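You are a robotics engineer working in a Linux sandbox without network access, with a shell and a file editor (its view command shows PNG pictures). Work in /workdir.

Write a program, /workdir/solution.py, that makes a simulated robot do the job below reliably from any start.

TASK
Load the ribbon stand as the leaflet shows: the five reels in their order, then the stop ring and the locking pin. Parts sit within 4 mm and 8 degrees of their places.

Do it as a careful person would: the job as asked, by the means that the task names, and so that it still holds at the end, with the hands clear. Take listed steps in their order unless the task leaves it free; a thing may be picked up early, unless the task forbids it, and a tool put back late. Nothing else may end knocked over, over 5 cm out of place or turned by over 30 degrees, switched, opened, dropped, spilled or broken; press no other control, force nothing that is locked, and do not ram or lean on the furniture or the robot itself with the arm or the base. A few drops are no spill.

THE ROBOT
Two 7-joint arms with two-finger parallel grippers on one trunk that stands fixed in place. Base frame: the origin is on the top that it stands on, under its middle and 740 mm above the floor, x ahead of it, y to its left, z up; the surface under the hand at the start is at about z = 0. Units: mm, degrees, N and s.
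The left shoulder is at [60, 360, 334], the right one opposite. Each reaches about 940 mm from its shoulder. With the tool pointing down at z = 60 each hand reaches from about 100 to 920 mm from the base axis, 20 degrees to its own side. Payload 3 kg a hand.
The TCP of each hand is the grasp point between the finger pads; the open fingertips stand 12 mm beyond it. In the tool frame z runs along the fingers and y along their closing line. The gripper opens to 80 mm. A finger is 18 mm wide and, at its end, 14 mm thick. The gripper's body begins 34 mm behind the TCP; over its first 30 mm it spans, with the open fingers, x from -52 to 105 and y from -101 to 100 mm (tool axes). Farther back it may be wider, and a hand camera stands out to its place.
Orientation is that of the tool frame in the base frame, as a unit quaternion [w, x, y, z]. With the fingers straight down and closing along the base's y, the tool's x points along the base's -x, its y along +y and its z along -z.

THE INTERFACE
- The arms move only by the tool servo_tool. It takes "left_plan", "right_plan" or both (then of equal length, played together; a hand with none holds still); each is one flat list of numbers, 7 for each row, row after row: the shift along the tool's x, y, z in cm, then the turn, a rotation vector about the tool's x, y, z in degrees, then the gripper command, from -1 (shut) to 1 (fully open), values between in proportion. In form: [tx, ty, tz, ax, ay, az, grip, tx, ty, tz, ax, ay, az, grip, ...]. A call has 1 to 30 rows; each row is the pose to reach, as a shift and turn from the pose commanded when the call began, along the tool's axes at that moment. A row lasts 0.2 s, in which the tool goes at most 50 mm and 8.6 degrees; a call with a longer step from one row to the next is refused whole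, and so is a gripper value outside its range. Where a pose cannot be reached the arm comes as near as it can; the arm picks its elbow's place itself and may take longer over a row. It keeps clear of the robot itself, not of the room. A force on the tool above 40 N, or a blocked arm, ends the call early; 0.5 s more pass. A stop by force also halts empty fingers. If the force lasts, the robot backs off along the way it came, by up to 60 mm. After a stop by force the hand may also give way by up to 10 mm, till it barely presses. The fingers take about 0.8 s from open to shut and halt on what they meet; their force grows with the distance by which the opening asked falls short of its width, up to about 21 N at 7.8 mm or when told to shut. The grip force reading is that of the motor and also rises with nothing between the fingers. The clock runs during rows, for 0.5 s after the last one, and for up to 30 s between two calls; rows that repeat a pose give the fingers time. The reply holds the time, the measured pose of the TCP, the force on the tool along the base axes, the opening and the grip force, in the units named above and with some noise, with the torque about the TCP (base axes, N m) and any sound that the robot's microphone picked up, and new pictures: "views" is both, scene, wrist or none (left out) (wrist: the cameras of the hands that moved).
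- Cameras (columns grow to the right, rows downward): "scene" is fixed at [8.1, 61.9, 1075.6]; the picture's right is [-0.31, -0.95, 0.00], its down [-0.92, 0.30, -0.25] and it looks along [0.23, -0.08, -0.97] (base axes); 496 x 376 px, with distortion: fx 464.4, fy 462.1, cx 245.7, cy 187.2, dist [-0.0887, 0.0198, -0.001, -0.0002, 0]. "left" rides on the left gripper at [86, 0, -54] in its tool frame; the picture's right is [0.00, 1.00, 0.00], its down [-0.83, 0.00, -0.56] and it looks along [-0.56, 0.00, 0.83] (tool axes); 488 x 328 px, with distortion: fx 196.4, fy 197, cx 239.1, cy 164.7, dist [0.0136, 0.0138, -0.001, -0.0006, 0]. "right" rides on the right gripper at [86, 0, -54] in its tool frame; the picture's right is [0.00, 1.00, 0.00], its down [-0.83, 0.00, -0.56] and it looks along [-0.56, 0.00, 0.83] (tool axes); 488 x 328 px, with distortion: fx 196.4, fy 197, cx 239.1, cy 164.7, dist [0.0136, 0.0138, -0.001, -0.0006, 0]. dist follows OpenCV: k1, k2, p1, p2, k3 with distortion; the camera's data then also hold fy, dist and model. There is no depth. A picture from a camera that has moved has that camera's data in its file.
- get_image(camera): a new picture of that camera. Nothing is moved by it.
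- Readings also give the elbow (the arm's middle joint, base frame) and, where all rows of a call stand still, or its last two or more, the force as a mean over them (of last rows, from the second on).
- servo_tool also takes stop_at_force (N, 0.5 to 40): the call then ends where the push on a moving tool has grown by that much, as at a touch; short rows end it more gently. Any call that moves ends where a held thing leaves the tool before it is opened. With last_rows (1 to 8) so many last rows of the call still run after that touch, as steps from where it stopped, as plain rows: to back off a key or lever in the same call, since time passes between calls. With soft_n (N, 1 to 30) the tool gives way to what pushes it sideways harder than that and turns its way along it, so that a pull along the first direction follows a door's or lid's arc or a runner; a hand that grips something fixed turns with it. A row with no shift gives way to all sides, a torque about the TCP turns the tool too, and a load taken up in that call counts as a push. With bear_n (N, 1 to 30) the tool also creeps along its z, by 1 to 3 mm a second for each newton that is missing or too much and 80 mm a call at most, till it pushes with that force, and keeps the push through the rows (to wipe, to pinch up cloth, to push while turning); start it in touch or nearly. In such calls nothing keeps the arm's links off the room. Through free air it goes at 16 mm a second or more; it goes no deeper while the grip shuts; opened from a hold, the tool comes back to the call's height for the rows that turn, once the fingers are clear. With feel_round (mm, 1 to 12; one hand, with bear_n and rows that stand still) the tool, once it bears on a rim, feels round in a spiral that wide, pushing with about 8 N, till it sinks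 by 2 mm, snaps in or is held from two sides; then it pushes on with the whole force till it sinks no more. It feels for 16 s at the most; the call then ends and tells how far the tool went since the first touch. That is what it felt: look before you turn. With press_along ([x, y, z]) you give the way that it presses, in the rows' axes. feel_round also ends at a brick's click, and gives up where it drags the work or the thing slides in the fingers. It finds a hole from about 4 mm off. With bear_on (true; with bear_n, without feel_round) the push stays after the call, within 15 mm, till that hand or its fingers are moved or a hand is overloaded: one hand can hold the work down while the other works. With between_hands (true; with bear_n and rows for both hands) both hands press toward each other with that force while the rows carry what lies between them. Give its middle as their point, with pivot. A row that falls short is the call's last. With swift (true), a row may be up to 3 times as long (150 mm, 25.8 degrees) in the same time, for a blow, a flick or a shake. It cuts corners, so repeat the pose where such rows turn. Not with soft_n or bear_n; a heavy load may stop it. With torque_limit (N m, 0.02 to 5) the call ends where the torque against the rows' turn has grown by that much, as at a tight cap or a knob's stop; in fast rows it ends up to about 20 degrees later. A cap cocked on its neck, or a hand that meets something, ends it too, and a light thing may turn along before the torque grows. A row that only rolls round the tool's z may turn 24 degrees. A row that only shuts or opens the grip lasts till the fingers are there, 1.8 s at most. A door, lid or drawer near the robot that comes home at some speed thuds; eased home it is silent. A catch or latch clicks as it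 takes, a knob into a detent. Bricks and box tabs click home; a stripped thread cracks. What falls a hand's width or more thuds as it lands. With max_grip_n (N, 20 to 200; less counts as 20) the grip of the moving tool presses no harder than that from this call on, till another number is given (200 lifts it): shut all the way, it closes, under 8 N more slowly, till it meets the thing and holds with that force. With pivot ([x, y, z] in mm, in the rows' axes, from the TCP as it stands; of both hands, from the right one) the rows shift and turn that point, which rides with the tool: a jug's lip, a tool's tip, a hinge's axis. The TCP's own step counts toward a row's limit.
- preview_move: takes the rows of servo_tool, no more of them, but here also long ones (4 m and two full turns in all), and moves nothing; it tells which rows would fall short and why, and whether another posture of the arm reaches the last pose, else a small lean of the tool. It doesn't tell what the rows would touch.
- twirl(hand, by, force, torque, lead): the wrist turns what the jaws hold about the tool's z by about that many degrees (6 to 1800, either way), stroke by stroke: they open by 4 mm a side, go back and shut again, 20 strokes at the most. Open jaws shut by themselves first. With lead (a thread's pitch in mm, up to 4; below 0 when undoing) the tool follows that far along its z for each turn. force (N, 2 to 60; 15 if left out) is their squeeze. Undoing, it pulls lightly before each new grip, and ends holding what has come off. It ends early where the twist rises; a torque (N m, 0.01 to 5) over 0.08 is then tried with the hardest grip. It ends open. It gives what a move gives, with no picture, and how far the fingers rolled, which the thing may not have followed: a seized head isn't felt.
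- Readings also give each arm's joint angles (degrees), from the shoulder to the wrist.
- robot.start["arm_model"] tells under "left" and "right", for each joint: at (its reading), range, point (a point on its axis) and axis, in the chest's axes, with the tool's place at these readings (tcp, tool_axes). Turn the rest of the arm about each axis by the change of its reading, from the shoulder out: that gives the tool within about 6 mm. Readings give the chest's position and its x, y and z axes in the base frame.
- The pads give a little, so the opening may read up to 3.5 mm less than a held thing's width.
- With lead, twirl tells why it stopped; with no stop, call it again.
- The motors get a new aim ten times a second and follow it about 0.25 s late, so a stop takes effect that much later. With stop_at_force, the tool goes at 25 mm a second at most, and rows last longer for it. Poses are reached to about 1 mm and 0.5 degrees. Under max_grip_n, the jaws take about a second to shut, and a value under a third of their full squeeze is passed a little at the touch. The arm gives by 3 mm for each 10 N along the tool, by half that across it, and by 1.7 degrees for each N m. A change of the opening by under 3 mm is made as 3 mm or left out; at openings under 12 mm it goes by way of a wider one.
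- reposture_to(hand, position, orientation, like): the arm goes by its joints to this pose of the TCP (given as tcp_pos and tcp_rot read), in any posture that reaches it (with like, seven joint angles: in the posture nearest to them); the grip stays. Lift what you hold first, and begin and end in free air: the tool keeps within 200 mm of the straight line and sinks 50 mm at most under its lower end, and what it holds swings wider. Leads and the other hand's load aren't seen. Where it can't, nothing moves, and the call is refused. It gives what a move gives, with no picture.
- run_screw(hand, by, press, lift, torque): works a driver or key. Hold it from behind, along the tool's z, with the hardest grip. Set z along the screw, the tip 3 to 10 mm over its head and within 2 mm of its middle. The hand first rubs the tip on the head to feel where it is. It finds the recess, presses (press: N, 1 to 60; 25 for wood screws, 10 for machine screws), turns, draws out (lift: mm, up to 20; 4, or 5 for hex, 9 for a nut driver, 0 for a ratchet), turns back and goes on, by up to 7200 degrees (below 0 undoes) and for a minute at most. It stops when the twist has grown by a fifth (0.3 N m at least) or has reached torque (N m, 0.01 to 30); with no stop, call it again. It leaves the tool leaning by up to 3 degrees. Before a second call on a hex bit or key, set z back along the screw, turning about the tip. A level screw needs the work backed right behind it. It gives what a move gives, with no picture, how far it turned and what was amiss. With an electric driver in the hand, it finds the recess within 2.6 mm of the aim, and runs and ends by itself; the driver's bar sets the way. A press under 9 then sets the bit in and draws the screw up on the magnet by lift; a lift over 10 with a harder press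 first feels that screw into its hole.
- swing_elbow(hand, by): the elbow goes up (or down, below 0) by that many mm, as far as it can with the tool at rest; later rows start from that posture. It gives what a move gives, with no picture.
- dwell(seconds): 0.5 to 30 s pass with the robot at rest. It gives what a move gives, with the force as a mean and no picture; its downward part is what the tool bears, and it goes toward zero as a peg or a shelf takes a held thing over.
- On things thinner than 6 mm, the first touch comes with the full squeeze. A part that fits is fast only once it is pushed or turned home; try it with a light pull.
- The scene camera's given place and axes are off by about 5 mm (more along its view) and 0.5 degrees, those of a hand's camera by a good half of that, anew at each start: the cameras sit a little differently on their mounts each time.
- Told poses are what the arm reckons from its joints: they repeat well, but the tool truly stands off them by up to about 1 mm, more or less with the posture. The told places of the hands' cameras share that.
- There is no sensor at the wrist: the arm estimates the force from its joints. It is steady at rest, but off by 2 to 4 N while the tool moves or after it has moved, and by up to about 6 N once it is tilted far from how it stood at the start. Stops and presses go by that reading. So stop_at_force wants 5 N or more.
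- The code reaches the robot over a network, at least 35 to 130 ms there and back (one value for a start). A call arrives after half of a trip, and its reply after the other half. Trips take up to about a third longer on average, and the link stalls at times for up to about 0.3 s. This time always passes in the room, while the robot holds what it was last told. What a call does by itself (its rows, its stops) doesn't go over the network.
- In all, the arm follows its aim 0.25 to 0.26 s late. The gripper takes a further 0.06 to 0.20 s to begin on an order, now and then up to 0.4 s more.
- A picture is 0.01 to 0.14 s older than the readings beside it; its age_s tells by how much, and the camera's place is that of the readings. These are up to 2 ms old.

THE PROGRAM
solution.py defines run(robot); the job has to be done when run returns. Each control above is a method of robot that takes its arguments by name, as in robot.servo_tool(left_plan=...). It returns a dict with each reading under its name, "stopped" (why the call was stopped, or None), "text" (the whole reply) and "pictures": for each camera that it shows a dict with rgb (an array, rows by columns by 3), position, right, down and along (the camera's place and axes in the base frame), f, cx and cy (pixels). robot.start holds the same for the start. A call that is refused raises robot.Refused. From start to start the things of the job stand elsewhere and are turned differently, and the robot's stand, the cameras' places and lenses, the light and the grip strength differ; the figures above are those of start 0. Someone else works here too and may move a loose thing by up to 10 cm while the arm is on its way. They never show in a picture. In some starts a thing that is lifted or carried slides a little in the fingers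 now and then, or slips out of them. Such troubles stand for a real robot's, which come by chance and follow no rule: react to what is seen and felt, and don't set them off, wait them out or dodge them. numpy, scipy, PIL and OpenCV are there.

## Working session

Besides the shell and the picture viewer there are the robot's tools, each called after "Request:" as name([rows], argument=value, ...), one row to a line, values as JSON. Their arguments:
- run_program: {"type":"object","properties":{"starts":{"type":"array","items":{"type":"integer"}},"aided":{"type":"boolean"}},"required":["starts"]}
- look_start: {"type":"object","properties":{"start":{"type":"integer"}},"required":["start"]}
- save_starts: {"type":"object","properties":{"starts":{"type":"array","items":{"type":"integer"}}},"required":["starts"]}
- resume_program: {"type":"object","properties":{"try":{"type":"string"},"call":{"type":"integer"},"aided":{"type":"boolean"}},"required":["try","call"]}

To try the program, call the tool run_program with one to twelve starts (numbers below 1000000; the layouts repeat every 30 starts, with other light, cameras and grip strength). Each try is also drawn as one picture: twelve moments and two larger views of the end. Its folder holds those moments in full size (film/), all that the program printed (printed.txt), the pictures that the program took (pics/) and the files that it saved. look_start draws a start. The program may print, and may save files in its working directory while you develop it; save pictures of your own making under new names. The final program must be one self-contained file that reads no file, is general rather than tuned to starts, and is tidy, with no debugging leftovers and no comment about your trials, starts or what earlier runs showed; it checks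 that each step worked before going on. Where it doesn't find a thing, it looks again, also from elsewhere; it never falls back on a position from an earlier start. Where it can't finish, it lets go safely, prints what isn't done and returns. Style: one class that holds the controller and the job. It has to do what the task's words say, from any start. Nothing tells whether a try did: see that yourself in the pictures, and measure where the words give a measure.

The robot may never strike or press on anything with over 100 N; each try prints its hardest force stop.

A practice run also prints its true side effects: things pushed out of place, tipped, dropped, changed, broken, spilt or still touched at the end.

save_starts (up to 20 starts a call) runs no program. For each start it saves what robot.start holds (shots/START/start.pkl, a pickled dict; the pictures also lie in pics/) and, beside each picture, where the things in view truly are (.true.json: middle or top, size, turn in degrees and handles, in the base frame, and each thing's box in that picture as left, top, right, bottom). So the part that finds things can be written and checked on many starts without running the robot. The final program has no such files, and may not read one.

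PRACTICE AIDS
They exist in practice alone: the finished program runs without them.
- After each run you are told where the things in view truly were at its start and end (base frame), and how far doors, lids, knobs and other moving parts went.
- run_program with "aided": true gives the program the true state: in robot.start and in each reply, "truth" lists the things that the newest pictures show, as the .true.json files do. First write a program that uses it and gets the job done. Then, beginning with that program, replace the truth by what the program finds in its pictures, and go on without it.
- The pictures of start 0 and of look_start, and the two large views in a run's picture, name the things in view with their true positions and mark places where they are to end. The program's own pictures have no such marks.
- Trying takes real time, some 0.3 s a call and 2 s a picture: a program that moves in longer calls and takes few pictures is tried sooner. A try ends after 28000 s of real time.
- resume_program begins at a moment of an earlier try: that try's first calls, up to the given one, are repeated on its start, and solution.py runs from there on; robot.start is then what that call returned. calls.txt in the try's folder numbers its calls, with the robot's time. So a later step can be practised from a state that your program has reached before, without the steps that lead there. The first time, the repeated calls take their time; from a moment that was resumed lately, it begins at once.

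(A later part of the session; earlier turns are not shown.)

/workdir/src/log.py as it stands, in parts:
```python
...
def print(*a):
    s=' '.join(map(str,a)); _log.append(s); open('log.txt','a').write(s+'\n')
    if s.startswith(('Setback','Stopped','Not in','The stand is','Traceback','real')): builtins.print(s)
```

```bash
cd /workdir; cp solution.py final_v1.py; cat mk.py; cat > solution.py <<'E'
def run(robot):
    for t in robot.start.get("truth", []) if isinstance(robot.start.get("truth"), list) else robot.start.get("truth", {}).get("things", []):
        print(t)
    r = robot.get_image(camera="scene")
    tr = r["truth"]
    for t in tr if isinstance(tr, list) else tr["things"]:
        print(t)
E
for d in 026_start84 033_start128 045_start225 040_start170; do tail -1 runs/$d/calls.txt; done; grep -v "^$" /tmp/lean.txt | awk '$1 ~ /^04[345]/ && $9>3'
```

```text
import sys,os
s=''.join(open(f'/workdir/src/{f}.py').read() for f in 'a_space b_shapes c_vision d_arm e_job f_job g_job'.split()+sys.argv[1:] if os.path.exists(f'/workdir/src/{f}.py'))
if not sys.argv[1:]: s=''.join(l for l in s.splitlines(True) if '# DEV' not in l)
compile(s,'solution','exec'); open('/workdir/solution.py','w').write(s); print(len(s.splitlines()),'lines')
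266 427.4 s reposture_to
315 677.6 s reposture_to
285 456.9 s reposture_to
332 635.6 s reposture_to
043_start200 0.82 0.89 along -1.1 side 6.2 total 6.3
043_start203 0.73 0.92 along -0.1 side 6.8 total 6.8
044_start210 0.72 0.90 along -0.0 side 6.3 total 6.3
045_start225 0.85 0.90 along -0.6 side -6.0 total 6.0
```

Request:
resume_program(try="026_start84", call=266, aided=true)

```text
start 84: the program ran to its end; ended at 427 s after 1 calls; force stops 0; side effects: none; picture: runs/046_start84/film.png
truly, at the start (base frame, mm): ribbon stand middle [291.0, -87.0, 59.0], turned -165.0 degrees; red ribbon reel middle [438.0, -378.0, 39.0], turned -176.0 degrees; gold ribbon reel middle [334.0, 109.0, 39.0], turned -168.0 degrees; green ribbon reel middle [348.0, -294.0, 39.0], turned -176.0 degrees; pink ribbon reel middle [403.0, 216.0, 39.0], turned -168.0 degrees; blue ribbon reel middle [269.0, -389.0, 39.0], turned -176.0 degrees; stop ring middle [251.0, 91.0, 30.0], turned -168.0 degrees; locking pin middle [316.0, 397.0, 10.0], turned 8.0 degrees; stand leaflet middle [615.0, -72.0, 133.0], turned -90.0 degrees; parts board middle [328.0, 159.0, 8.0], turned -78.0 degrees; parts board middle [351.0, -338.0, 8.0], turned -86.0 degrees
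truly, at the end (base frame, mm): ribbon stand middle [291.0, -86.0, 59.0], turned -165.0 degrees; red ribbon reel middle [351.0, -71.0, 95.0], turned -76.0 degrees; gold ribbon reel middle [329.0, -77.0, 95.0], turned -76.0 degrees; green ribbon reel middle [306.0, -82.0, 95.0], turned 113.0 degrees; pink ribbon reel middle [284.0, -88.0, 95.0], turned 104.0 degrees; blue ribbon reel middle [262.0, -94.0, 95.0], turned -76.0 degrees; stop ring middle [243.0, -99.0, 95.0], turned -77.0 degrees; locking pin middle [229.0, -104.0, 114.0], turned 124.0 degrees
{'name': 'ribbon stand', 'centre': [291.0, -86.0, 59.0], 'size': [196.0, 104.0, 118.0], 'yaw': -165.0, 'tilt': 0, 'foot_top_z': [0.0, 118.0]}
{'name': 'red ribbon reel', 'centre': [351.0, -71.0, 95.0], 'size': [56.0, 56.0, 26.0], 'yaw': -76.0, 'tilt': 90, 'foot_top_z': [59.0, 132.0]}
{'name': 'gold ribbon reel', 'centre': [329.0, -77.0, 95.0], 'size': [56.0, 56.0, 20.0], 'yaw': -76.0, 'tilt': 90, 'foot_top_z': [68.0, 123.0]}
{'name': 'green ribbon reel', 'centre': [306.0, -82.0, 95.0], 'size': [56.0, 56.0, 26.0], 'yaw': 113.0, 'tilt': 90, 'foot_top_z': [68.0, 123.0]}
{'name': 'pink ribbon reel', 'centre': [284.0, -88.0, 95.0], 'size': [56.0, 56.0, 20.0], 'yaw': 104.0, 'tilt': 90, 'foot_top_z': [59.0, 132.0]}
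{'name': 'blue ribbon reel', 'centre': [262.0, -94.0, 95.0], 'size': [56.0, 56.0, 26.0], 'yaw': -76.0, 'tilt': 90, 'foot_top_z': [60.0, 131.0]}
{'name': 'stop ring', 'centre': [243.0, -99.0, 95.0], 'size': [36.0, 36.0, 12.0], 'yaw': -77.0, 'tilt': 90, 'foot_top_z': [77.0, 113.0]}
{'name': 'locking pin', 'centre': [229.0, -104.0, 114.0], 'size': [20.0, 20.0, 46.0], 'yaw': 124.0, 'tilt': 6, 'foot_top_z': [89.0, 138.0]}
{'name': 'ribbon stand', 'centre': [291.0, -86.0, 59.0], 'size': [196.0, 104.0, 118.0], 'yaw': -165.0, 'tilt': 0, 'foot_top_z': [0.0, 118.0]}
{'name': 'red ribbon reel', 'centre': [351.0, -71.0, 95.0], 'size': [56.0, 56.0, 26.0], 'yaw': -76.0, 'tilt': 90, 'foot_top_z': [59.0, 132.0]}
{'name': 'gold ribbon reel', 'centre': [329.0, -77.0, 95.0], 'size': [56.0, 56.0, 20.0], 'yaw': -76.0, 'tilt': 90, 'foot_top_z': [68.0, 123.0]}
{'name': 'green ribbon reel', 'centre': [306.0, -82.0, 95.0], 'size': [56.0, 56.0, 26.0], 'yaw': 113.0, 'tilt': 90, 'foot_top_z': [68.0, 123.0]}
{'name': 'pink ribbon reel', 'centre': [284.0, -88.0, 95.0], 'size': [56.0, 56.0, 20.0], 'yaw': 104.0, 'tilt': 90, 'foot_top_z': [59.0, 132.0]}
{'name': 'blue ribbon reel', 'centre': [262.0, -94.0, 95.0], 'size': [56.0, 56.0, 26.0], 'yaw': -76.0, 'tilt': 90, 'foot_top_z': [60.0, 131.0]}
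{'name': 'stop ring', 'centre': [243.0, -99.0, 95.0], 'size': [36.0, 36.0, 12.0], 'yaw': -77.0, 'tilt': 90, 'foot_top_z': [77.0, 113.0]}
{'name': 'locking pin', 'centre': [229.0, -104.0, 114.0], 'size': [20.0, 20.0, 46.0], 'yaw': 124.0, 'tilt': 6, 'foot_top_z': [89.0, 138.0]}
```

Request:
resume_program(try="045_start225", call=285, aided=true)

```text
start 225: the program ran to its end; ended at 457 s after 1 calls; force stops 0; side effects: none; picture: runs/047_start225/film.png
truly, at the start (base frame, mm): ribbon stand middle [277.0, -45.0, 59.0], turned 145.0 degrees; red ribbon reel middle [428.0, -347.0, 39.0], turned 172.0 degrees; gold ribbon reel middle [309.0, 148.0, 39.0], turned 173.0 degrees; green ribbon reel middle [356.0, -246.0, 39.0], turned 172.0 degrees; pink ribbon reel middle [409.0, 225.0, 39.0], turned 173.0 degrees; blue ribbon reel middle [259.0, -324.0, 39.0], turned 172.0 degrees; stop ring middle [224.0, 158.0, 30.0], turned 173.0 degrees; locking pin middle [266.0, 244.0, 28.0], turned -97.0 degrees; stand leaflet middle [615.0, -30.0, 133.0], turned -90.0 degrees; parts board middle [320.0, 197.0, 8.0], turned -97.0 degrees; parts board middle [350.0, -291.0, 8.0], turned -98.0 degrees
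truly, at the end (base frame, mm): ribbon stand middle [277.0, -45.0, 59.0], turned 145.0 degrees; red ribbon reel middle [328.0, -81.0, 95.0], turned -125.0 degrees; gold ribbon reel middle [309.0, -68.0, 95.0], turned 55.0 degrees; green ribbon reel middle [290.0, -54.0, 95.0], turned 55.0 degrees; pink ribbon reel middle [272.0, -41.0, 95.0], turned 55.0 degrees; blue ribbon reel middle [253.0, -28.0, 95.0], turned -125.0 degrees; stop ring middle [237.0, -17.0, 95.0], turned 55.0 degrees; locking pin middle [226.0, -6.0, 114.0], turned -72.0 degrees
{'name': 'ribbon stand', 'centre': [277.0, -45.0, 59.0], 'size': [196.0, 104.0, 118.0], 'yaw': 145.0, 'tilt': 0, 'foot_top_z': [0.0, 118.0]}
{'name': 'red ribbon reel', 'centre': [328.0, -81.0, 95.0], 'size': [56.0, 56.0, 26.0], 'yaw': -125.0, 'tilt': 90, 'foot_top_z': [68.0, 123.0]}
{'name': 'gold ribbon reel', 'centre': [309.0, -68.0, 95.0], 'size': [56.0, 56.0, 20.0], 'yaw': 55.0, 'tilt': 90, 'foot_top_z': [68.0, 123.0]}
{'name': 'green ribbon reel', 'centre': [290.0, -54.0, 95.0], 'size': [56.0, 56.0, 26.0], 'yaw': 55.0, 'tilt': 90, 'foot_top_z': [59.0, 132.0]}
{'name': 'pink ribbon reel', 'centre': [272.0, -41.0, 95.0], 'size': [56.0, 56.0, 20.0], 'yaw': 55.0, 'tilt': 90, 'foot_top_z': [68.0, 123.0]}
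{'name': 'blue ribbon reel', 'centre': [253.0, -28.0, 95.0], 'size': [56.0, 56.0, 26.0], 'yaw': -125.0, 'tilt': 90, 'foot_top_z': [59.0, 132.0]}
{'name': 'stop ring', 'centre': [237.0, -17.0, 95.0], 'size': [36.0, 36.0, 12.0], 'yaw': 55.0, 'tilt': 90, 'foot_top_z': [77.0, 113.0]}
{'name': 'locking pin', 'centre': [226.0, -6.0, 114.0], 'size': [20.0, 20.0, 46.0], 'yaw': -72.0, 'tilt': 6, 'foot_top_z': [89.0, 138.0]}
{'name': 'ribbon stand', 'centre': [277.0, -45.0, 59.0], 'size': [196.0, 104.0, 118.0], 'yaw': 145.0, 'tilt': 0, 'foot_top_z': [0.0, 118.0]}
{'name': 'red ribbon reel', 'centre': [328.0, -81.0, 95.0], 'size': [56.0, 56.0, 26.0], 'yaw': -125.0, 'tilt': 90, 'foot_top_z': [68.0, 123.0]}
{'name': 'gold ribbon reel', 'centre': [309.0, -68.0, 95.0], 'size': [56.0, 56.0, 20.0], 'yaw': 55.0, 'tilt': 90, 'foot_top_z': [68.0, 123.0]}
{'name': 'green ribbon reel', 'centre': [290.0, -54.0, 95.0], 'size': [56.0, 56.0, 26.0], 'yaw': 55.0, 'tilt': 90, 'foot_top_z': [59.0, 132.0]}
{'name': 'pink ribbon reel', 'centre': [272.0, -41.0, 95.0], 'size': [56.0, 56.0, 20.0], 'yaw': 55.0, 'tilt': 90, 'foot_top_z': [68.0, 123.0]}
{'name': 'blue ribbon reel', 'centre': [253.0, -28.0, 95.0], 'size': [56.0, 56.0, 26.0], 'yaw': -125.0, 'tilt': 90, 'foot_top_z': [59.0, 132.0]}
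{'name': 'stop ring', 'centre': [237.0, -17.0, 95.0], 'size': [36.0, 36.0, 12.0], 'yaw': 55.0, 'tilt': 90, 'foot_top_z': [77.0, 113.0]}
{'name': 'locking pin', 'centre': [226.0, -6.0, 114.0], 'size': [20.0, 20.0, 46.0], 'yaw': -72.0, 'tilt': 6, 'foot_top_z': [89.0, 138.0]}
```

Request:
resume_program(try="033_start128", call=315, aided=true)

```text
start 128: the program ran to its end; ended at 678 s after 1 calls; force stops 0; side effects: none; picture: runs/048_start128/film.png
truly, at the start (base frame, mm): ribbon stand middle [301.0, -107.0, 59.0], turned 158.0 degrees; red ribbon reel middle [434.0, -370.0, 39.0], turned -174.0 degrees; gold ribbon reel middle [330.0, 125.0, 39.0], turned -173.0 degrees; green ribbon reel middle [339.0, -290.0, 39.0], turned -174.0 degrees; pink ribbon reel middle [408.0, 225.0, 39.0], turned -173.0 degrees; blue ribbon reel middle [265.0, -389.0, 39.0], turned -174.0 degrees; stop ring middle [246.0, 114.0, 30.0], turned -173.0 degrees; locking pin middle [317.0, -27.0, 10.0], turned 89.0 degrees; stand leaflet middle [609.0, -74.0, 133.0], turned -91.0 degrees; parts board middle [329.0, 175.0, 8.0], turned -83.0 degrees
truly, at the end (base frame, mm): ribbon stand middle [302.0, -107.0, 59.0], turned 158.0 degrees; red ribbon reel middle [359.0, -130.0, 95.0], turned 68.0 degrees; gold ribbon reel middle [338.0, -121.0, 95.0], turned -112.0 degrees; green ribbon reel middle [316.0, -113.0, 95.0], turned -112.0 degrees; pink ribbon reel middle [295.0, -104.0, 95.0], turned -112.0 degrees; blue ribbon reel middle [274.0, -95.0, 95.0], turned -112.0 degrees; stop ring middle [256.0, -88.0, 95.0], turned -121.0 degrees; locking pin middle [241.0, -84.0, 114.0], turned 76.0 degrees
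{'name': 'ribbon stand', 'centre': [302.0, -107.0, 59.0], 'size': [196.0, 104.0, 118.0], 'yaw': 158.0, 'tilt': 0, 'foot_top_z': [0.0, 118.0]}
{'name': 'red ribbon reel', 'centre': [359.0, -130.0, 95.0], 'size': [56.0, 56.0, 26.0], 'yaw': 68.0, 'tilt': 90, 'foot_top_z': [68.0, 123.0]}
{'name': 'gold ribbon reel', 'centre': [338.0, -121.0, 95.0], 'size': [56.0, 56.0, 20.0], 'yaw': -112.0, 'tilt': 90, 'foot_top_z': [68.0, 123.0]}
{'name': 'green ribbon reel', 'centre': [316.0, -113.0, 95.0], 'size': [56.0, 56.0, 26.0], 'yaw': -112.0, 'tilt': 90, 'foot_top_z': [68.0, 123.0]}
{'name': 'pink ribbon reel', 'centre': [295.0, -104.0, 95.0], 'size': [56.0, 56.0, 20.0], 'yaw': -112.0, 'tilt': 90, 'foot_top_z': [68.0, 123.0]}
{'name': 'blue ribbon reel', 'centre': [274.0, -95.0, 95.0], 'size': [56.0, 56.0, 26.0], 'yaw': -112.0, 'tilt': 90, 'foot_top_z': [59.0, 132.0]}
{'name': 'stop ring', 'centre': [256.0, -88.0, 95.0], 'size': [36.0, 36.0, 12.0], 'yaw': -121.0, 'tilt': 90, 'foot_top_z': [77.0, 113.0]}
{'name': 'locking pin', 'centre': [241.0, -84.0, 114.0], 'size': [20.0, 20.0, 46.0], 'yaw': 76.0, 'tilt': 6, 'foot_top_z': [89.0, 138.0]}
{'name': 'ribbon stand', 'centre': [302.0, -107.0, 59.0], 'size': [196.0, 104.0, 118.0], 'yaw': 158.0, 'tilt': 0, 'foot_top_z': [0.0, 118.0]}
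{'name': 'red ribbon reel', 'centre': [359.0, -130.0, 95.0], 'size': [56.0, 56.0, 26.0], 'yaw': 68.0, 'tilt': 90, 'foot_top_z': [68.0, 123.0]}
{'name': 'gold ribbon reel', 'centre': [338.0, -121.0, 95.0], 'size': [56.0, 56.0, 20.0], 'yaw': -112.0, 'tilt': 90, 'foot_top_z': [68.0, 123.0]}
{'name': 'green ribbon reel', 'centre': [316.0, -113.0, 95.0], 'size': [56.0, 56.0, 26.0], 'yaw': -112.0, 'tilt': 90, 'foot_top_z': [68.0, 123.0]}
{'name': 'pink ribbon reel', 'centre': [295.0, -104.0, 95.0], 'size': [56.0, 56.0, 20.0], 'yaw': -112.0, 'tilt': 90, 'foot_top_z': [68.0, 123.0]}
{'name': 'blue ribbon reel', 'centre': [274.0, -95.0, 95.0], 'size': [56.0, 56.0, 26.0], 'yaw': -112.0, 'tilt': 90, 'foot_top_z': [59.0, 132.0]}
{'name': 'stop ring', 'centre': [256.0, -88.0, 95.0], 'size': [36.0, 36.0, 12.0], 'yaw': -121.0, 'tilt': 90, 'foot_top_z': [77.0, 113.0]}
{'name': 'locking pin', 'centre': [241.0, -84.0, 114.0], 'size': [20.0, 20.0, 46.0], 'yaw': 76.0, 'tilt': 6, 'foot_top_z': [89.0, 138.0]}
```

```bash
cd /workdir; cat > solution.py <<'E'
def run(robot):
    tr = robot.get_image(camera="scene")["truth"]
    for t in tr if isinstance(tr, list) else tr["things"]:
        if "pin" in t["name"]:
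            print(t)
E
for d in 027_start90 025_start67 025_start69 026_start79 043_start203; do echo $d $(tail -1 runs/$d/calls.txt); done
```

```text
027_start90 326 668.9 s reposture_to
025_start67 331 691.4 s reposture_to
025_start69 267 458.9 s reposture_to
026_start79 297 545.5 s reposture_to
043_start203 291 495.5 s reposture_to
```

Request:
resume_program(try="027_start90", call=326, aided=true)

```text
start 90: the program ran to its end; ended at 669 s after 1 calls; force stops 0; side effects: none; picture: runs/049_start90/film.png
truly, at the start (base frame, mm): ribbon stand middle [373.0, -66.0, 59.0], turned 35.0 degrees; red ribbon reel middle [445.0, -362.0, 39.0], turned -180.0 degrees; gold ribbon reel middle [335.0, 110.0, 39.0], turned 180.0 degrees; green ribbon reel middle [359.0, -273.0, 39.0], turned -180.0 degrees; pink ribbon reel middle [425.0, 200.0, 39.0], turned 180.0 degrees; blue ribbon reel middle [275.0, -364.0, 39.0], turned -180.0 degrees; stop ring middle [250.0, 110.0, 30.0], turned 180.0 degrees; locking pin middle [447.0, 275.0, 10.0], turned -90.0 degrees; stand leaflet middle [615.0, -80.0, 133.0], turned -90.0 degrees; parts board middle [340.0, 160.0, 8.0], turned -90.0 degrees; parts board middle [359.0, -318.0, 8.0], turned -90.0 degrees
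truly, at the end (base frame, mm): ribbon stand middle [373.0, -66.0, 59.0], turned 35.0 degrees; red ribbon reel middle [322.0, -101.0, 95.0], turned -55.0 degrees; gold ribbon reel middle [341.0, -88.0, 95.0], turned -55.0 degrees; green ribbon reel middle [360.0, -75.0, 95.0], turned 125.0 degrees; pink ribbon reel middle [379.0, -62.0, 95.0], turned 125.0 degrees; blue ribbon reel middle [398.0, -48.0, 95.0], turned 125.0 degrees; stop ring middle [413.0, -37.0, 95.0], turned -55.0 degrees; locking pin middle [427.0, -30.0, 114.0], turned -169.0 degrees
{'name': 'pink ribbon reel', 'centre': [379.0, -62.0, 95.0], 'size': [56.0, 56.0, 20.0], 'yaw': 125.0, 'tilt': 90, 'foot_top_z': [68.0, 123.0]}
{'name': 'locking pin', 'centre': [427.0, -30.0, 114.0], 'size': [20.0, 20.0, 46.0], 'yaw': -169.0, 'tilt': 7, 'foot_top_z': [89.0, 138.0]}
```

Request:
resume_program(try="025_start67", call=331, aided=true)

```text
start 67: the program ran to its end; ended at 692 s after 1 calls; force stops 0; side effects: none; picture: runs/050_start67/film.png
truly, at the start (base frame, mm): ribbon stand middle [367.0, -135.0, 59.0], turned -98.0 degrees; red ribbon reel middle [389.0, -439.0, 39.0], turned 178.0 degrees; gold ribbon reel middle [285.0, 60.0, 39.0], turned 180.0 degrees; green ribbon reel middle [308.0, -346.0, 39.0], turned 178.0 degrees; pink ribbon reel middle [375.0, 150.0, 39.0], turned 180.0 degrees; blue ribbon reel middle [219.0, -432.0, 39.0], turned 178.0 degrees; stop ring middle [200.0, 60.0, 30.0], turned -180.0 degrees; stand leaflet middle [565.0, -130.0, 133.0], turned -90.0 degrees
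truly, at the end (base frame, mm): ribbon stand middle [367.0, -135.0, 59.0], turned -98.0 degrees; red ribbon reel middle [375.0, -74.0, 95.0], turned 172.0 degrees; gold ribbon reel middle [372.0, -97.0, 95.0], turned -8.0 degrees; green ribbon reel middle [369.0, -120.0, 95.0], turned -8.0 degrees; pink ribbon reel middle [366.0, -142.0, 96.0], turned 172.0 degrees; blue ribbon reel middle [363.0, -165.0, 95.0], turned -8.0 degrees; stop ring middle [360.0, -184.0, 95.0], turned 172.0 degrees; locking pin middle [356.0, -198.0, 114.0], turned -9.0 degrees
{'name': 'pink ribbon reel', 'centre': [366.0, -142.0, 96.0], 'size': [56.0, 56.0, 20.0], 'yaw': 172.0, 'tilt': 90, 'foot_top_z': [62.0, 129.0]}
{'name': 'locking pin', 'centre': [356.0, -198.0, 114.0], 'size': [20.0, 20.0, 46.0], 'yaw': -9.0, 'tilt': 7, 'foot_top_z': [89.0, 138.0]}
```

Request:
resume_program(try="025_start69", call=267, aided=true)

```text
start 69: the program ran to its end; ended at 459 s after 1 calls; force stops 0; side effects: none; picture: runs/051_start69/film.png
truly, at the start (base frame, mm): ribbon stand middle [274.0, -94.0, 59.0], turned -3.0 degrees; red ribbon reel middle [430.0, -426.0, 39.0], turned 174.0 degrees; gold ribbon reel middle [315.0, 42.0, 39.0], turned -177.0 degrees; green ribbon reel middle [354.0, -328.0, 39.0], turned 174.0 degrees; pink ribbon reel middle [401.0, 136.0, 39.0], turned -177.0 degrees; blue ribbon reel middle [261.0, -410.0, 39.0], turned 174.0 degrees; stop ring middle [230.0, 38.0, 30.0], turned -177.0 degrees; locking pin middle [349.0, 260.0, 10.0], turned -146.0 degrees; stand leaflet middle [615.0, -130.0, 133.0], turned -90.0 degrees; parts board middle [318.0, 92.0, 8.0], turned -87.0 degrees; parts board middle [350.0, -373.0, 8.0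], turned -95.0 degrees
truly, at the end (base frame, mm): ribbon stand middle [274.0, -94.0, 59.0], turned -3.0 degrees; red ribbon reel middle [213.0, -91.0, 95.0], turned 87.0 degrees; gold ribbon reel middle [235.0, -92.0, 95.0], turned 87.0 degrees; green ribbon reel middle [258.0, -93.0, 95.0], turned 87.0 degrees; pink ribbon reel middle [281.0, -95.0, 95.0], turned 87.0 degrees; blue ribbon reel middle [304.0, -96.0, 95.0], turned -93.0 degrees; stop ring middle [323.0, -97.0, 95.0], turned 86.0 degrees; locking pin middle [338.0, -100.0, 114.0], turned 179.0 degrees
{'name': 'pink ribbon reel', 'centre': [281.0, -95.0, 95.0], 'size': [56.0, 56.0, 20.0], 'yaw': 87.0, 'tilt': 90, 'foot_top_z': [68.0, 123.0]}
{'name': 'locking pin', 'centre': [338.0, -100.0, 114.0], 'size': [20.0, 20.0, 46.0], 'yaw': 179.0, 'tilt': 7, 'foot_top_z': [89.0, 138.0]}
```

Request:
resume_program(try="026_start79", call=297, aided=true)

```text
start 79: the program ran to its end; ended at 546 s after 1 calls; force stops 0; side effects: none; picture: runs/052_start79/film.png
truly, at the start (base frame, mm): ribbon stand middle [257.0, -136.0, 59.0], turned 152.0 degrees; red ribbon reel middle [435.0, -420.0, 39.0], turned 176.0 degrees; gold ribbon reel middle [331.0, 53.0, 39.0], turned -171.0 degrees; green ribbon reel middle [357.0, -324.0, 39.0], turned 176.0 degrees; pink ribbon reel middle [406.0, 156.0, 39.0], turned -171.0 degrees; blue ribbon reel middle [266.0, -407.0, 39.0], turned 176.0 degrees; stop ring middle [247.0, 40.0, 30.0], turned -171.0 degrees; locking pin middle [481.0, 103.0, 10.0], turned 170.0 degrees; stand leaflet middle [615.0, -130.0, 133.0], turned -90.0 degrees; parts board middle [354.0, -369.0, 8.0], turned -94.0 degrees
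truly, at the end (base frame, mm): ribbon stand middle [257.0, -136.0, 59.0], turned 152.0 degrees; red ribbon reel middle [311.0, -166.0, 95.0], turned -118.0 degrees; gold ribbon reel middle [291.0, -155.0, 95.0], turned -118.0 degrees; green ribbon reel middle [271.0, -144.0, 95.0], turned -118.0 degrees; pink ribbon reel middle [251.0, -133.0, 95.0], turned -118.0 degrees; blue ribbon reel middle [230.0, -122.0, 95.0], turned 62.0 degrees; stop ring middle [214.0, -113.0, 95.0], turned -118.0 degrees; locking pin middle [201.0, -104.0, 114.0], turned -150.0 degrees
{'name': 'pink ribbon reel', 'centre': [251.0, -133.0, 95.0], 'size': [56.0, 56.0, 20.0], 'yaw': -118.0, 'tilt': 90, 'foot_top_z': [68.0, 123.0]}
{'name': 'locking pin', 'centre': [201.0, -104.0, 114.0], 'size': [20.0, 20.0, 46.0], 'yaw': -150.0, 'tilt': 7, 'foot_top_z': [89.0, 138.0]}
```

Request:
resume_program(try="043_start203", call=291, aided=true)

```text
start 203: the program ran to its end; ended at 496 s after 1 calls; force stops 0; side effects: none; picture: runs/053_start203/film.png
truly, at the start (base frame, mm): ribbon stand middle [320.0, -82.0, 59.0], turned 16.0 degrees; red ribbon reel middle [425.0, -390.0, 39.0], turned 177.0 degrees; gold ribbon reel middle [319.0, 120.0, 39.0], turned 177.0 degrees; green ribbon reel middle [345.0, -296.0, 39.0], turned 177.0 degrees; pink ribbon reel middle [413.0, 206.0, 39.0], turned 177.0 degrees; blue ribbon reel middle [256.0, -381.0, 39.0], turned 177.0 degrees; stop ring middle [234.0, 124.0, 30.0], turned 177.0 degrees; locking pin middle [268.0, 212.0, 28.0], turned -93.0 degrees; stand leaflet middle [608.0, -97.0, 133.0], turned -91.0 degrees; parts board middle [326.0, 170.0, 8.0], turned -93.0 degrees; parts board middle [343.0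, -341.0, 8.0], turned -93.0 degrees
truly, at the end (base frame, mm): ribbon stand middle [322.0, -83.0, 59.0], turned 15.0 degrees; red ribbon reel middle [262.0, -99.0, 95.0], turned 105.0 degrees; gold ribbon reel middle [284.0, -94.0, 95.0], turned -75.0 degrees; green ribbon reel middle [306.0, -88.0, 95.0], turned -75.0 degrees; pink ribbon reel middle [328.0, -82.0, 95.0], turned -75.0 degrees; blue ribbon reel middle [351.0, -76.0, 95.0], turned 105.0 degrees; stop ring middle [369.0, -71.0, 95.0], turned -75.0 degrees; locking pin middle [383.0, -65.0, 114.0], turned -75.0 degrees
{'name': 'pink ribbon reel', 'centre': [328.0, -82.0, 95.0], 'size': [56.0, 56.0, 20.0], 'yaw': -75.0, 'tilt': 90, 'foot_top_z': [68.0, 123.0]}
{'name': 'locking pin', 'centre': [383.0, -65.0, 114.0], 'size': [20.0, 20.0, 46.0], 'yaw': -75.0, 'tilt': 7, 'foot_top_z': [89.0, 138.0]}
```

```bash
cd /workdir; python3 mk.py; cmp solution.py final_v1.py && echo restored; ls src; cat ed.py; sed -n 216,328p src/e_job.py; sed -n 54,110p src/e_job.py; sed -n 42,85p src/f_job.py; cat src/resume.py src/log.py
```

```text
1503 lines
restored
a_space.py
b_shapes.py
c_vision.py
d_arm.py
e_job.py
f_job.py
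fake.py
g_job.py
log.py
resume.py
spy.py
truth.py
x1.py
x2.py
x3.py
x4.py
x5.py
x6.py
x7.py
x8.py
x9.py
def sub(f,a,b):
    p=f'/workdir/src/{f}.py'; s=open(p).read(); assert s.count(a)==1,(f,a,s.count(a)); open(p,'w').write(s.replace(a,b))
    @staticmethod
    def swept(poses, balls, solids):
        """The least gap between the solids and balls that ride through the poses."""
        frames = [poses[0][None]]
        for start, end in zip(poses, poses[1:]):
            step = step_between(start, end)
            frames.append(start @ nudge(np.linspace(step, 0 * step, int(norm(step[:3]) / 15) + 1, endpoint=False)))
        return (distance(solids, carry(np.concatenate(frames), balls[:, :3])) - balls[:, 3]).min()

    @staticmethod
    def approach(tool):
        near = tool @ shift(z=-55 if tool[2, 2] < -0.55 else -90)
        return [raised(near, max(HOVER, near[2, 3] + 30)), near, tool]

    def grips(self, part):
        """Ways to hold a part so that it can go onto the stand; the upright ones cost least."""
        pin = part is self.pin
        pitches = (90, 75, 60, 50, 45, 40, 35, 30) if pin else (0, 12, 25, 35, 45)
        ways = (0,) if pin else (0, 180)
        grips = []
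        for face, side, pitch, roll in itertools.product(ways, ways, pitches, range(0, 360, 12)):
            frame = levelled(part.pose @ turn("z", face)) @ turn("x", roll)
            grip = shift(-3 * pin) @ turn("y", -pitch) @ DOWN @ turn("z", side)
            lean = np.degrees(np.arccos(np.clip(-(frame @ grip)[2, 2], -1, 1)))
            aslant = np.degrees(np.arcsin(min(1, abs(frame[2, 1]))))
            if lean < 53:
                cost = (lean / 30) ** 2 + (abs(90 * pin - pitch) / 30) ** 2 + aslant / 12 + side / 120
                grips.append(Record(cost=cost, key=(pitch, side), frame=frame, tool=frame @ grip, span=2 * part.radius))
        return grips

    def make_room(self, part, tool, span, margin=2.0):
        """The opening, and the tool raised a little if need be, with which the fingers fit round a part."""
        solids, most = self.room(part), (9.5 if part is self.pin else 12.5) - margin / 2
        for slack in (16, 10, 6):
            balls, rise = hand_balls(span + slack), 0.0
            while rise < most:
                higher = shift(z=rise) @ tool
                lack = margin - self.swept(self.approach(higher), balls, solids)
                if lack < 0:
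                    return span + slack, higher
                rise += (int(2 * lack) + 1) / 2
        return None, None

    def plan_pick(self, part, grips, sequel, later):
        """The best hand and grip.

        sequel(hand, grip, held) is the cost of what is then done with the part; later keeps it for each kind of grip.
        """
        best = Record(cost=np.inf)
        for grip in sorted(grips, key=lambda grip: grip.cost):
            if grip.cost + max(1, min(later.get(grip.key, [0]))) >= best.cost:
                continue
            opening, tool = self.make_room(part, grip.tool, grip.span)
            if tool is None:
                continue
            held = inv(tool) @ grip.frame
            if self.swept([LIFT @ pose for pose in self.approach(tool)], part_balls(part, held), self.room(part)) < -1:
                continue
            if grip.key not in later:
                later[grip.key] = [sequel(hand, grip, held) for hand in HANDS]
            for hand, cost in zip(HANDS, np.add(later[grip.key], grip.cost + (grip.span + 16 - opening) / 8)):
                if cost < best.cost:
                    extra, joints = self.posture_for(hand, self.approach(tool) + [raised(tool, HOVER)])
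                    if cost + extra < best.cost:
                        best = Record(cost=cost + extra, hand=hand, joints=joints, grip=grip, opening=opening)
        return best

    def tool_for(self, part, grip, short):
        """The tool's pose when a part, with the tool at grip in its frame, is that far short of its place."""
        return self.seat(part) @ shift(-short) @ grip

    def plan_way_in(self, hands, part, grips, opening, start, end):
        """The best hand and grip, given as (cost, tool in the part's frame), to lead a part along its way in."""
        best = Record(cost=np.inf)
        solids, balls = self.room(part), hand_balls(opening)
        for cost, grip in sorted(grips, key=lambda pair: pair[0]):
            if cost + 0.5 > best.cost:
                break
            first, last = self.tool_for(part, grip, start), self.tool_for(part, grip, end)
            out = last @ shift(z=-part.radius - 15)
            poses = [raised(first, max(HOVER, first[2, 3] + 40)), first, last, out, raised(out, HOVER)]
            for hand in hands if self.swept(poses, balls, solids) > 0.5 else ():
                extra, joints = self.posture_for(hand, poses)
                if cost + extra < best.cost:
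                    best = Record(cost=cost + extra, hand=hand, joints=joints, grip=grip, end=end)
        return best

    def plan_mount(self, hand, part, held):
        """The best way to put the held pin into its hole, or to hang another part on the rod's end."""
        if abs(held[1, 0]) > 0.3:
            return Record(cost=np.inf)
        if part is self.pin:
            rolls, end = [(abs(np.sin(np.radians(roll))), roll) for roll in range(0, 360, 15)], 0
        else:
            rolls, end = [(abs(roll) / 15, roll) for roll in range(-45, 46, 15)], self.depth(part) - part.width - 8
        grips = [(cost, turn("x", roll) @ inv(held)) for cost, roll in rolls]
        return self.plan_way_in([hand], part, grips, 2 * part.radius + 7, self.depth(part) + 15, end)

    def plan_push(self, part):
        """The best way to bring the fingertips against the back of a part that is on the rod."""
        if part is self.pin:
            tips = [(0, turn("x", roll) @ turn("y", -90) @ DOWN @ shift(z=-12)) for roll in range(0, 360, 45)]
        else:
            hidden = 2 * (part.radius < self.parts[0].radius)       # from the post's side, behind the reels
            tips = [(abs(roll) / 15 + abs(pitch - 12) / 20 + hidden * (side == 0),
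                     turn("x", roll) @ turn("y", -pitch) @ DOWN @ shift(-9, 0, -10) @ turn("z", side))
                    for roll in (0, 15, -15, 30, -30) for pitch in (12, 0, 25, 40) for side in (0, 180)]
        grips = [(cost, shift(-part.width / 2) @ tool) for cost, tool in tips]
        return self.plan_way_in(HANDS, part, grips, FORK * (part is not self.pin), self.shortfall(part, part.pose) + 8, 0)

    def plan_fetch(self, part, later):
        return self.plan_pick(part, self.grips(part), lambda hand, _, held: self.plan_mount(hand, part, held).cost, later)

    def tool(self):
        w, x, y, z = self.reading[self.hand + "_tcp_rot"]
        frame = shift(*self.reading[self.hand + "_tcp_pos"])
        frame[:3, :3] = Rotation.from_quat([x, y, z, w]).as_matrix()
        return frame

    def joints(self, hand):
        return np.array(self.reading[hand + "_joint angles"])

    def width(self):
        return self.reading[self.hand + "_gripper_width"]

    def command(self, control, **arguments):
        """Run a control; returns why it stopped early, if it did."""
        self.reading = control(**arguments)
        if self.load and self.width() < self.load.width - 4:
            lost, self.load, self.stale = self.load, None, True
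            lost.part.pose = None
            self.set_fingers(lost.width + 3)
            raise RuntimeError(f"the {lost.part.name} slipped out of the fingers")
        return self.reading["stopped"]

    def servo(self, steps, **options):
        grip = self.openings[self.hand] / 40 - 1
        plan = [float(value) for step in steps for value in (*step[:3] / 10, *step[3:], grip)]
        return self.command(self.robot.servo_tool, **{self.hand + "_plan": plan}, **options)

    def glide(self, goal, touch=None, stride=5.0):
        """Go straight toward the goal; returns whether something stopped the tool."""
        step = step_between(self.tool(), goal)
        if norm(step[3:]) > 25:
            raise RuntimeError("the hand would have to turn too far this near to things")
        count = min(30, int(max(norm(step[:3]) / (stride if touch else 25), norm(step[3:]) / 6)) + 1)
        options = {"stop_at_force": touch} if touch else {}
        return bool(self.servo([step * k / count for k in range(1, count + 1)], **options))

    def move(self, goal, touch=None):
        """Go straight to the goal, and make up what is missing."""
        for _ in range(3):
            if self.glide(goal, touch):
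                raise RuntimeError("the hand met something on its way")
            if np.abs(step_between(self.tool(), goal)).max() < 1.8:
                return
        raise RuntimeError("the hand fell short of its goal")

    def set_fingers(self, opening):
        self.openings[self.hand] = min(80.0, opening)
        self.servo([np.zeros(6)] * 2)

    def withdraw(self):
        """Draw the hand back the way that it came in, and up."""
        if self.way_out is not None:
            self.move(self.way_out)
        self.way_out = None
        if self.tool()[2, 3] < HOVER - 5:
            self.move(raised(self.tool(), HOVER))

    def locate(self, item, views, play, seeds=None):
        """Fit a thing to the views, from seed poses or from anywhere; None if they don't bear the fit out."""
        anywhere = seeds is None
        sights = [self.sight(item, view, anywhere) for view in views]

        def worth(poses, count):
            agree, area = agreement(item, poses, sights, count)
            if play is LOOSE:
                lowest = carry(poses, item.centres[item.spots[:120]])[..., 2].min(1)
                astray = np.abs(lowest - np.clip(lowest, -1, self.floor(poses[:, :3, 3]) + 1))
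                agree -= area * astray / 10
            return agree

        if anywhere:
            seeds = seeds_in(item, sights, (5, 50) if item.is_part else (0, 0), self.chance)
        if len(seeds) < 1 + anywhere:
            return None
        spread = np.where(np.array(play) > 1.5, play, 0)
        if anywhere:
            starts = [climb(some @ rest, worth, 3 * spread, 10, self.chance)
                      for rest in RESTS[:1 + item.is_part] for some in (seeds[::2], seeds[1::2])]
        else:
            starts = [seeds[0], climb(np.array(seeds), worth, spread, 7, self.chance)]
        resting = [settled(item, start, self.floor(start[:3, 3])) for start in starts if play is LOOSE]
        free = [(start, play) for start in starts]
        if item is self.pin and play is LOOSE:      # on its tip it can only stand straight
            free = [(start, play) for start in starts if start[2, 0] > -0.8]
        leaning = not anywhere and 0.17 < abs(seeds[0][2, 0]) < 0.94
        trials = free + resting if leaning else resting + free      # the earlier ones are preferred
        riders = self.riders(item)
        others = self.fixed + self.solids(item, *riders)
        riding = [solid for part in riders for solid in placed(inv(item.pose) @ part.pose, part.solids)]
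        reaches = (8, 5, 3, 2, 1.5, 1.2) if anywhere and play is FURNITURE else (4, 3, 2, 1.5, 1.2)
        fits = [fit_edges(item, start, views, others + placed(start, riding), leeway, reaches) for start, leeway in trials]
        poses, shares = map(np.array, zip(*fits))
        agree = agreement(item, poses, sights)[0]
        unexplained = np.maximum(0, 0.93 - agree / max(1, agree.max())) * item.is_part
        best = np.argmax(shares - np.linspace(0, 0.1, len(fits)) - 2.5 * unexplained)
        pose, share = poses[best], shares[best]
        (ag,), (ar,) = agreement(item, pose[None], sights); self.last = (share, ag / max(ar, 1), ar, [round(float(f[1]), 2) for f in fits]+agree.round().tolist())   # DEV
        if share < 0.42 or not borne_out(item, pose, sights):
            return None
        return shift(z=max(0, -carry(pose, item.centres)[:, 2].min())) @ pose if play is LOOSE else pose



def resumed(robot):
    global BASE
    import os
    path,call,*rest=open('/workdir/resume.txt').read().split(); BASE=int(call)
    L=Loader.__new__(Loader); vars(L).update(pickle.load(open(path+'/states.pkl','rb'))[BASE]); L.robot=robot; L.viewpoints=itertools.cycle(VIEWPOINTS[1:]+VIEWPOINTS[:1])
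    for v in L.overview: v.image=v.image.astype(np.float32); v.maps=likeness(v.image)
    L.park_both=lambda: None; L.troubles=(RuntimeError,ValueError,robot.Refused)
    if rest: L.setbacks=int(rest[0])
    L=logged(L,robot)
    try: L.run()
    finally: save_states()
run=spied(resumed)


np.set_printoptions(suppress=True,linewidth=200,precision=1)
def logged(L,robot):
    def wrap(name,after=None,before=None):
        f=getattr(L,name)
        def g(*a,**k):
            if before: before(*a,**k)
            r=f(*a,**k)
            if after: after(r,*a,**k)
            return r
        setattr(L,name,g)
    def located(P,item,views,play,seeds=None):
        kind={id(LOOSE):'loose',id(FURNITURE):'furn',id(HELD):'held',id(SLIDING):'rod',id(LEANING):'rod'}[id(play)]+('*' if seeds is None else '')
        if kind.endswith('*') and P is not None and not robot.truth: return
        sh,ra,ar,fits=getattr(L,'last',(0,0,0,0)); msg='   [%d] %s %s n%d share %.2f ratio %.2f area %d %s'%(len(robot.calls),kind,item.name,len(views),sh,ra,ar,[float(f) for f in fits] if fits else '')
        if P is None: msg+=' REJECTED'
        elif seeds is not None and kind!='rod': msg+=' d%s'%step_between(seeds[0],P)
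        elif kind=='rod': msg+=' seat%s'%step_between(L.seat(item),P)
        t=robot.truth.get(true_name(item))
        if P is not None and t and item.name not in('board','leaflet'):
            c=(P@shift(PIN_TIP-23))[:3,3] if item is L.pin else (P@shift(z=59))[:3,3] if item is L.stand else P[:3,3]
            msg+=' ERR%s'%(c-t['centre'])+(' yaw %.1f'%((heading(P)-t['yaw']+180)%360-180) if item is L.stand else ' tilt %.1f/%d'%(np.degrees(np.arccos(np.clip(-P[2,0],-1,1))),t['tilt']))
        print(msg)
    wrap('locate',located)
    def felt(r,goal,touch=None,stride=5.):
        if touch and (r or stride<5):
            print('   [%d] glide %s left %s force %s'%(len(robot.calls),'STOP' if r else 'ok',(goal-L.tool())[:3,3],np.array(L.reading[L.hand+'_ft_force'])))
    wrap('glide',felt)
    def head(name):
        def f(*a):
            msg='[%d] t%.0f %s'%(len(robot.calls),L.reading['time'],name)
            for x in a:
                if hasattr(x,'name'): msg+=' '+x.name
                elif hasattr(x,'cost'):
                    msg+=' %s cost %.1f'%(x.hand,x.cost)
                    if hasattr(x,'opening'): msg+=' key %s open %.0f tool z %s'%(np.array(x.grip.key),x.opening,x.grip.tool[:3,2]*10)
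            print(msg)
        return f
    for n in 'drag survey pick hang insert_pin push_home set_down release clear_away'.split(): wrap(n,before=head(n))
    def snap():
        import copy
        d={k:v for k,v in vars(L).items() if not callable(v) and k not in('robot','overview','viewpoints','reading','troubles')}
        d=copy.deepcopy(d); d['overview']=L.overview; d['reading']={k:v for k,v in L.reading.items() if k!='pictures'}; STATES[len(robot.calls)+BASE]=d
    wrap('advance',before=snap)
    return L
STATES={}; BASE=0
def save_states():
    for d in STATES.values():
        for v in d['overview']: v.maps=None; v.image=v.image.astype(np.float16)
    pickle.dump(STATES,open('states.pkl','wb'))
def body(robot):
    L=logged(Loader(robot),robot)
    try: L.run()
    finally: save_states(); pickle.dump([(it.name,it.pose) for it in [L.leaflet]+L.boards+[L.stand]+L.parts],open('world.pkl','wb'))
run=spied(body)
import builtins
_log=[]
def print(*a):
    s=' '.join(map(str,a)); _log.append(s); open('log.txt','a').write(s+'\n')
    if s.startswith(('Setback','Stopped','Not in','The stand is','Traceback','real')): builtins.print(s)
```

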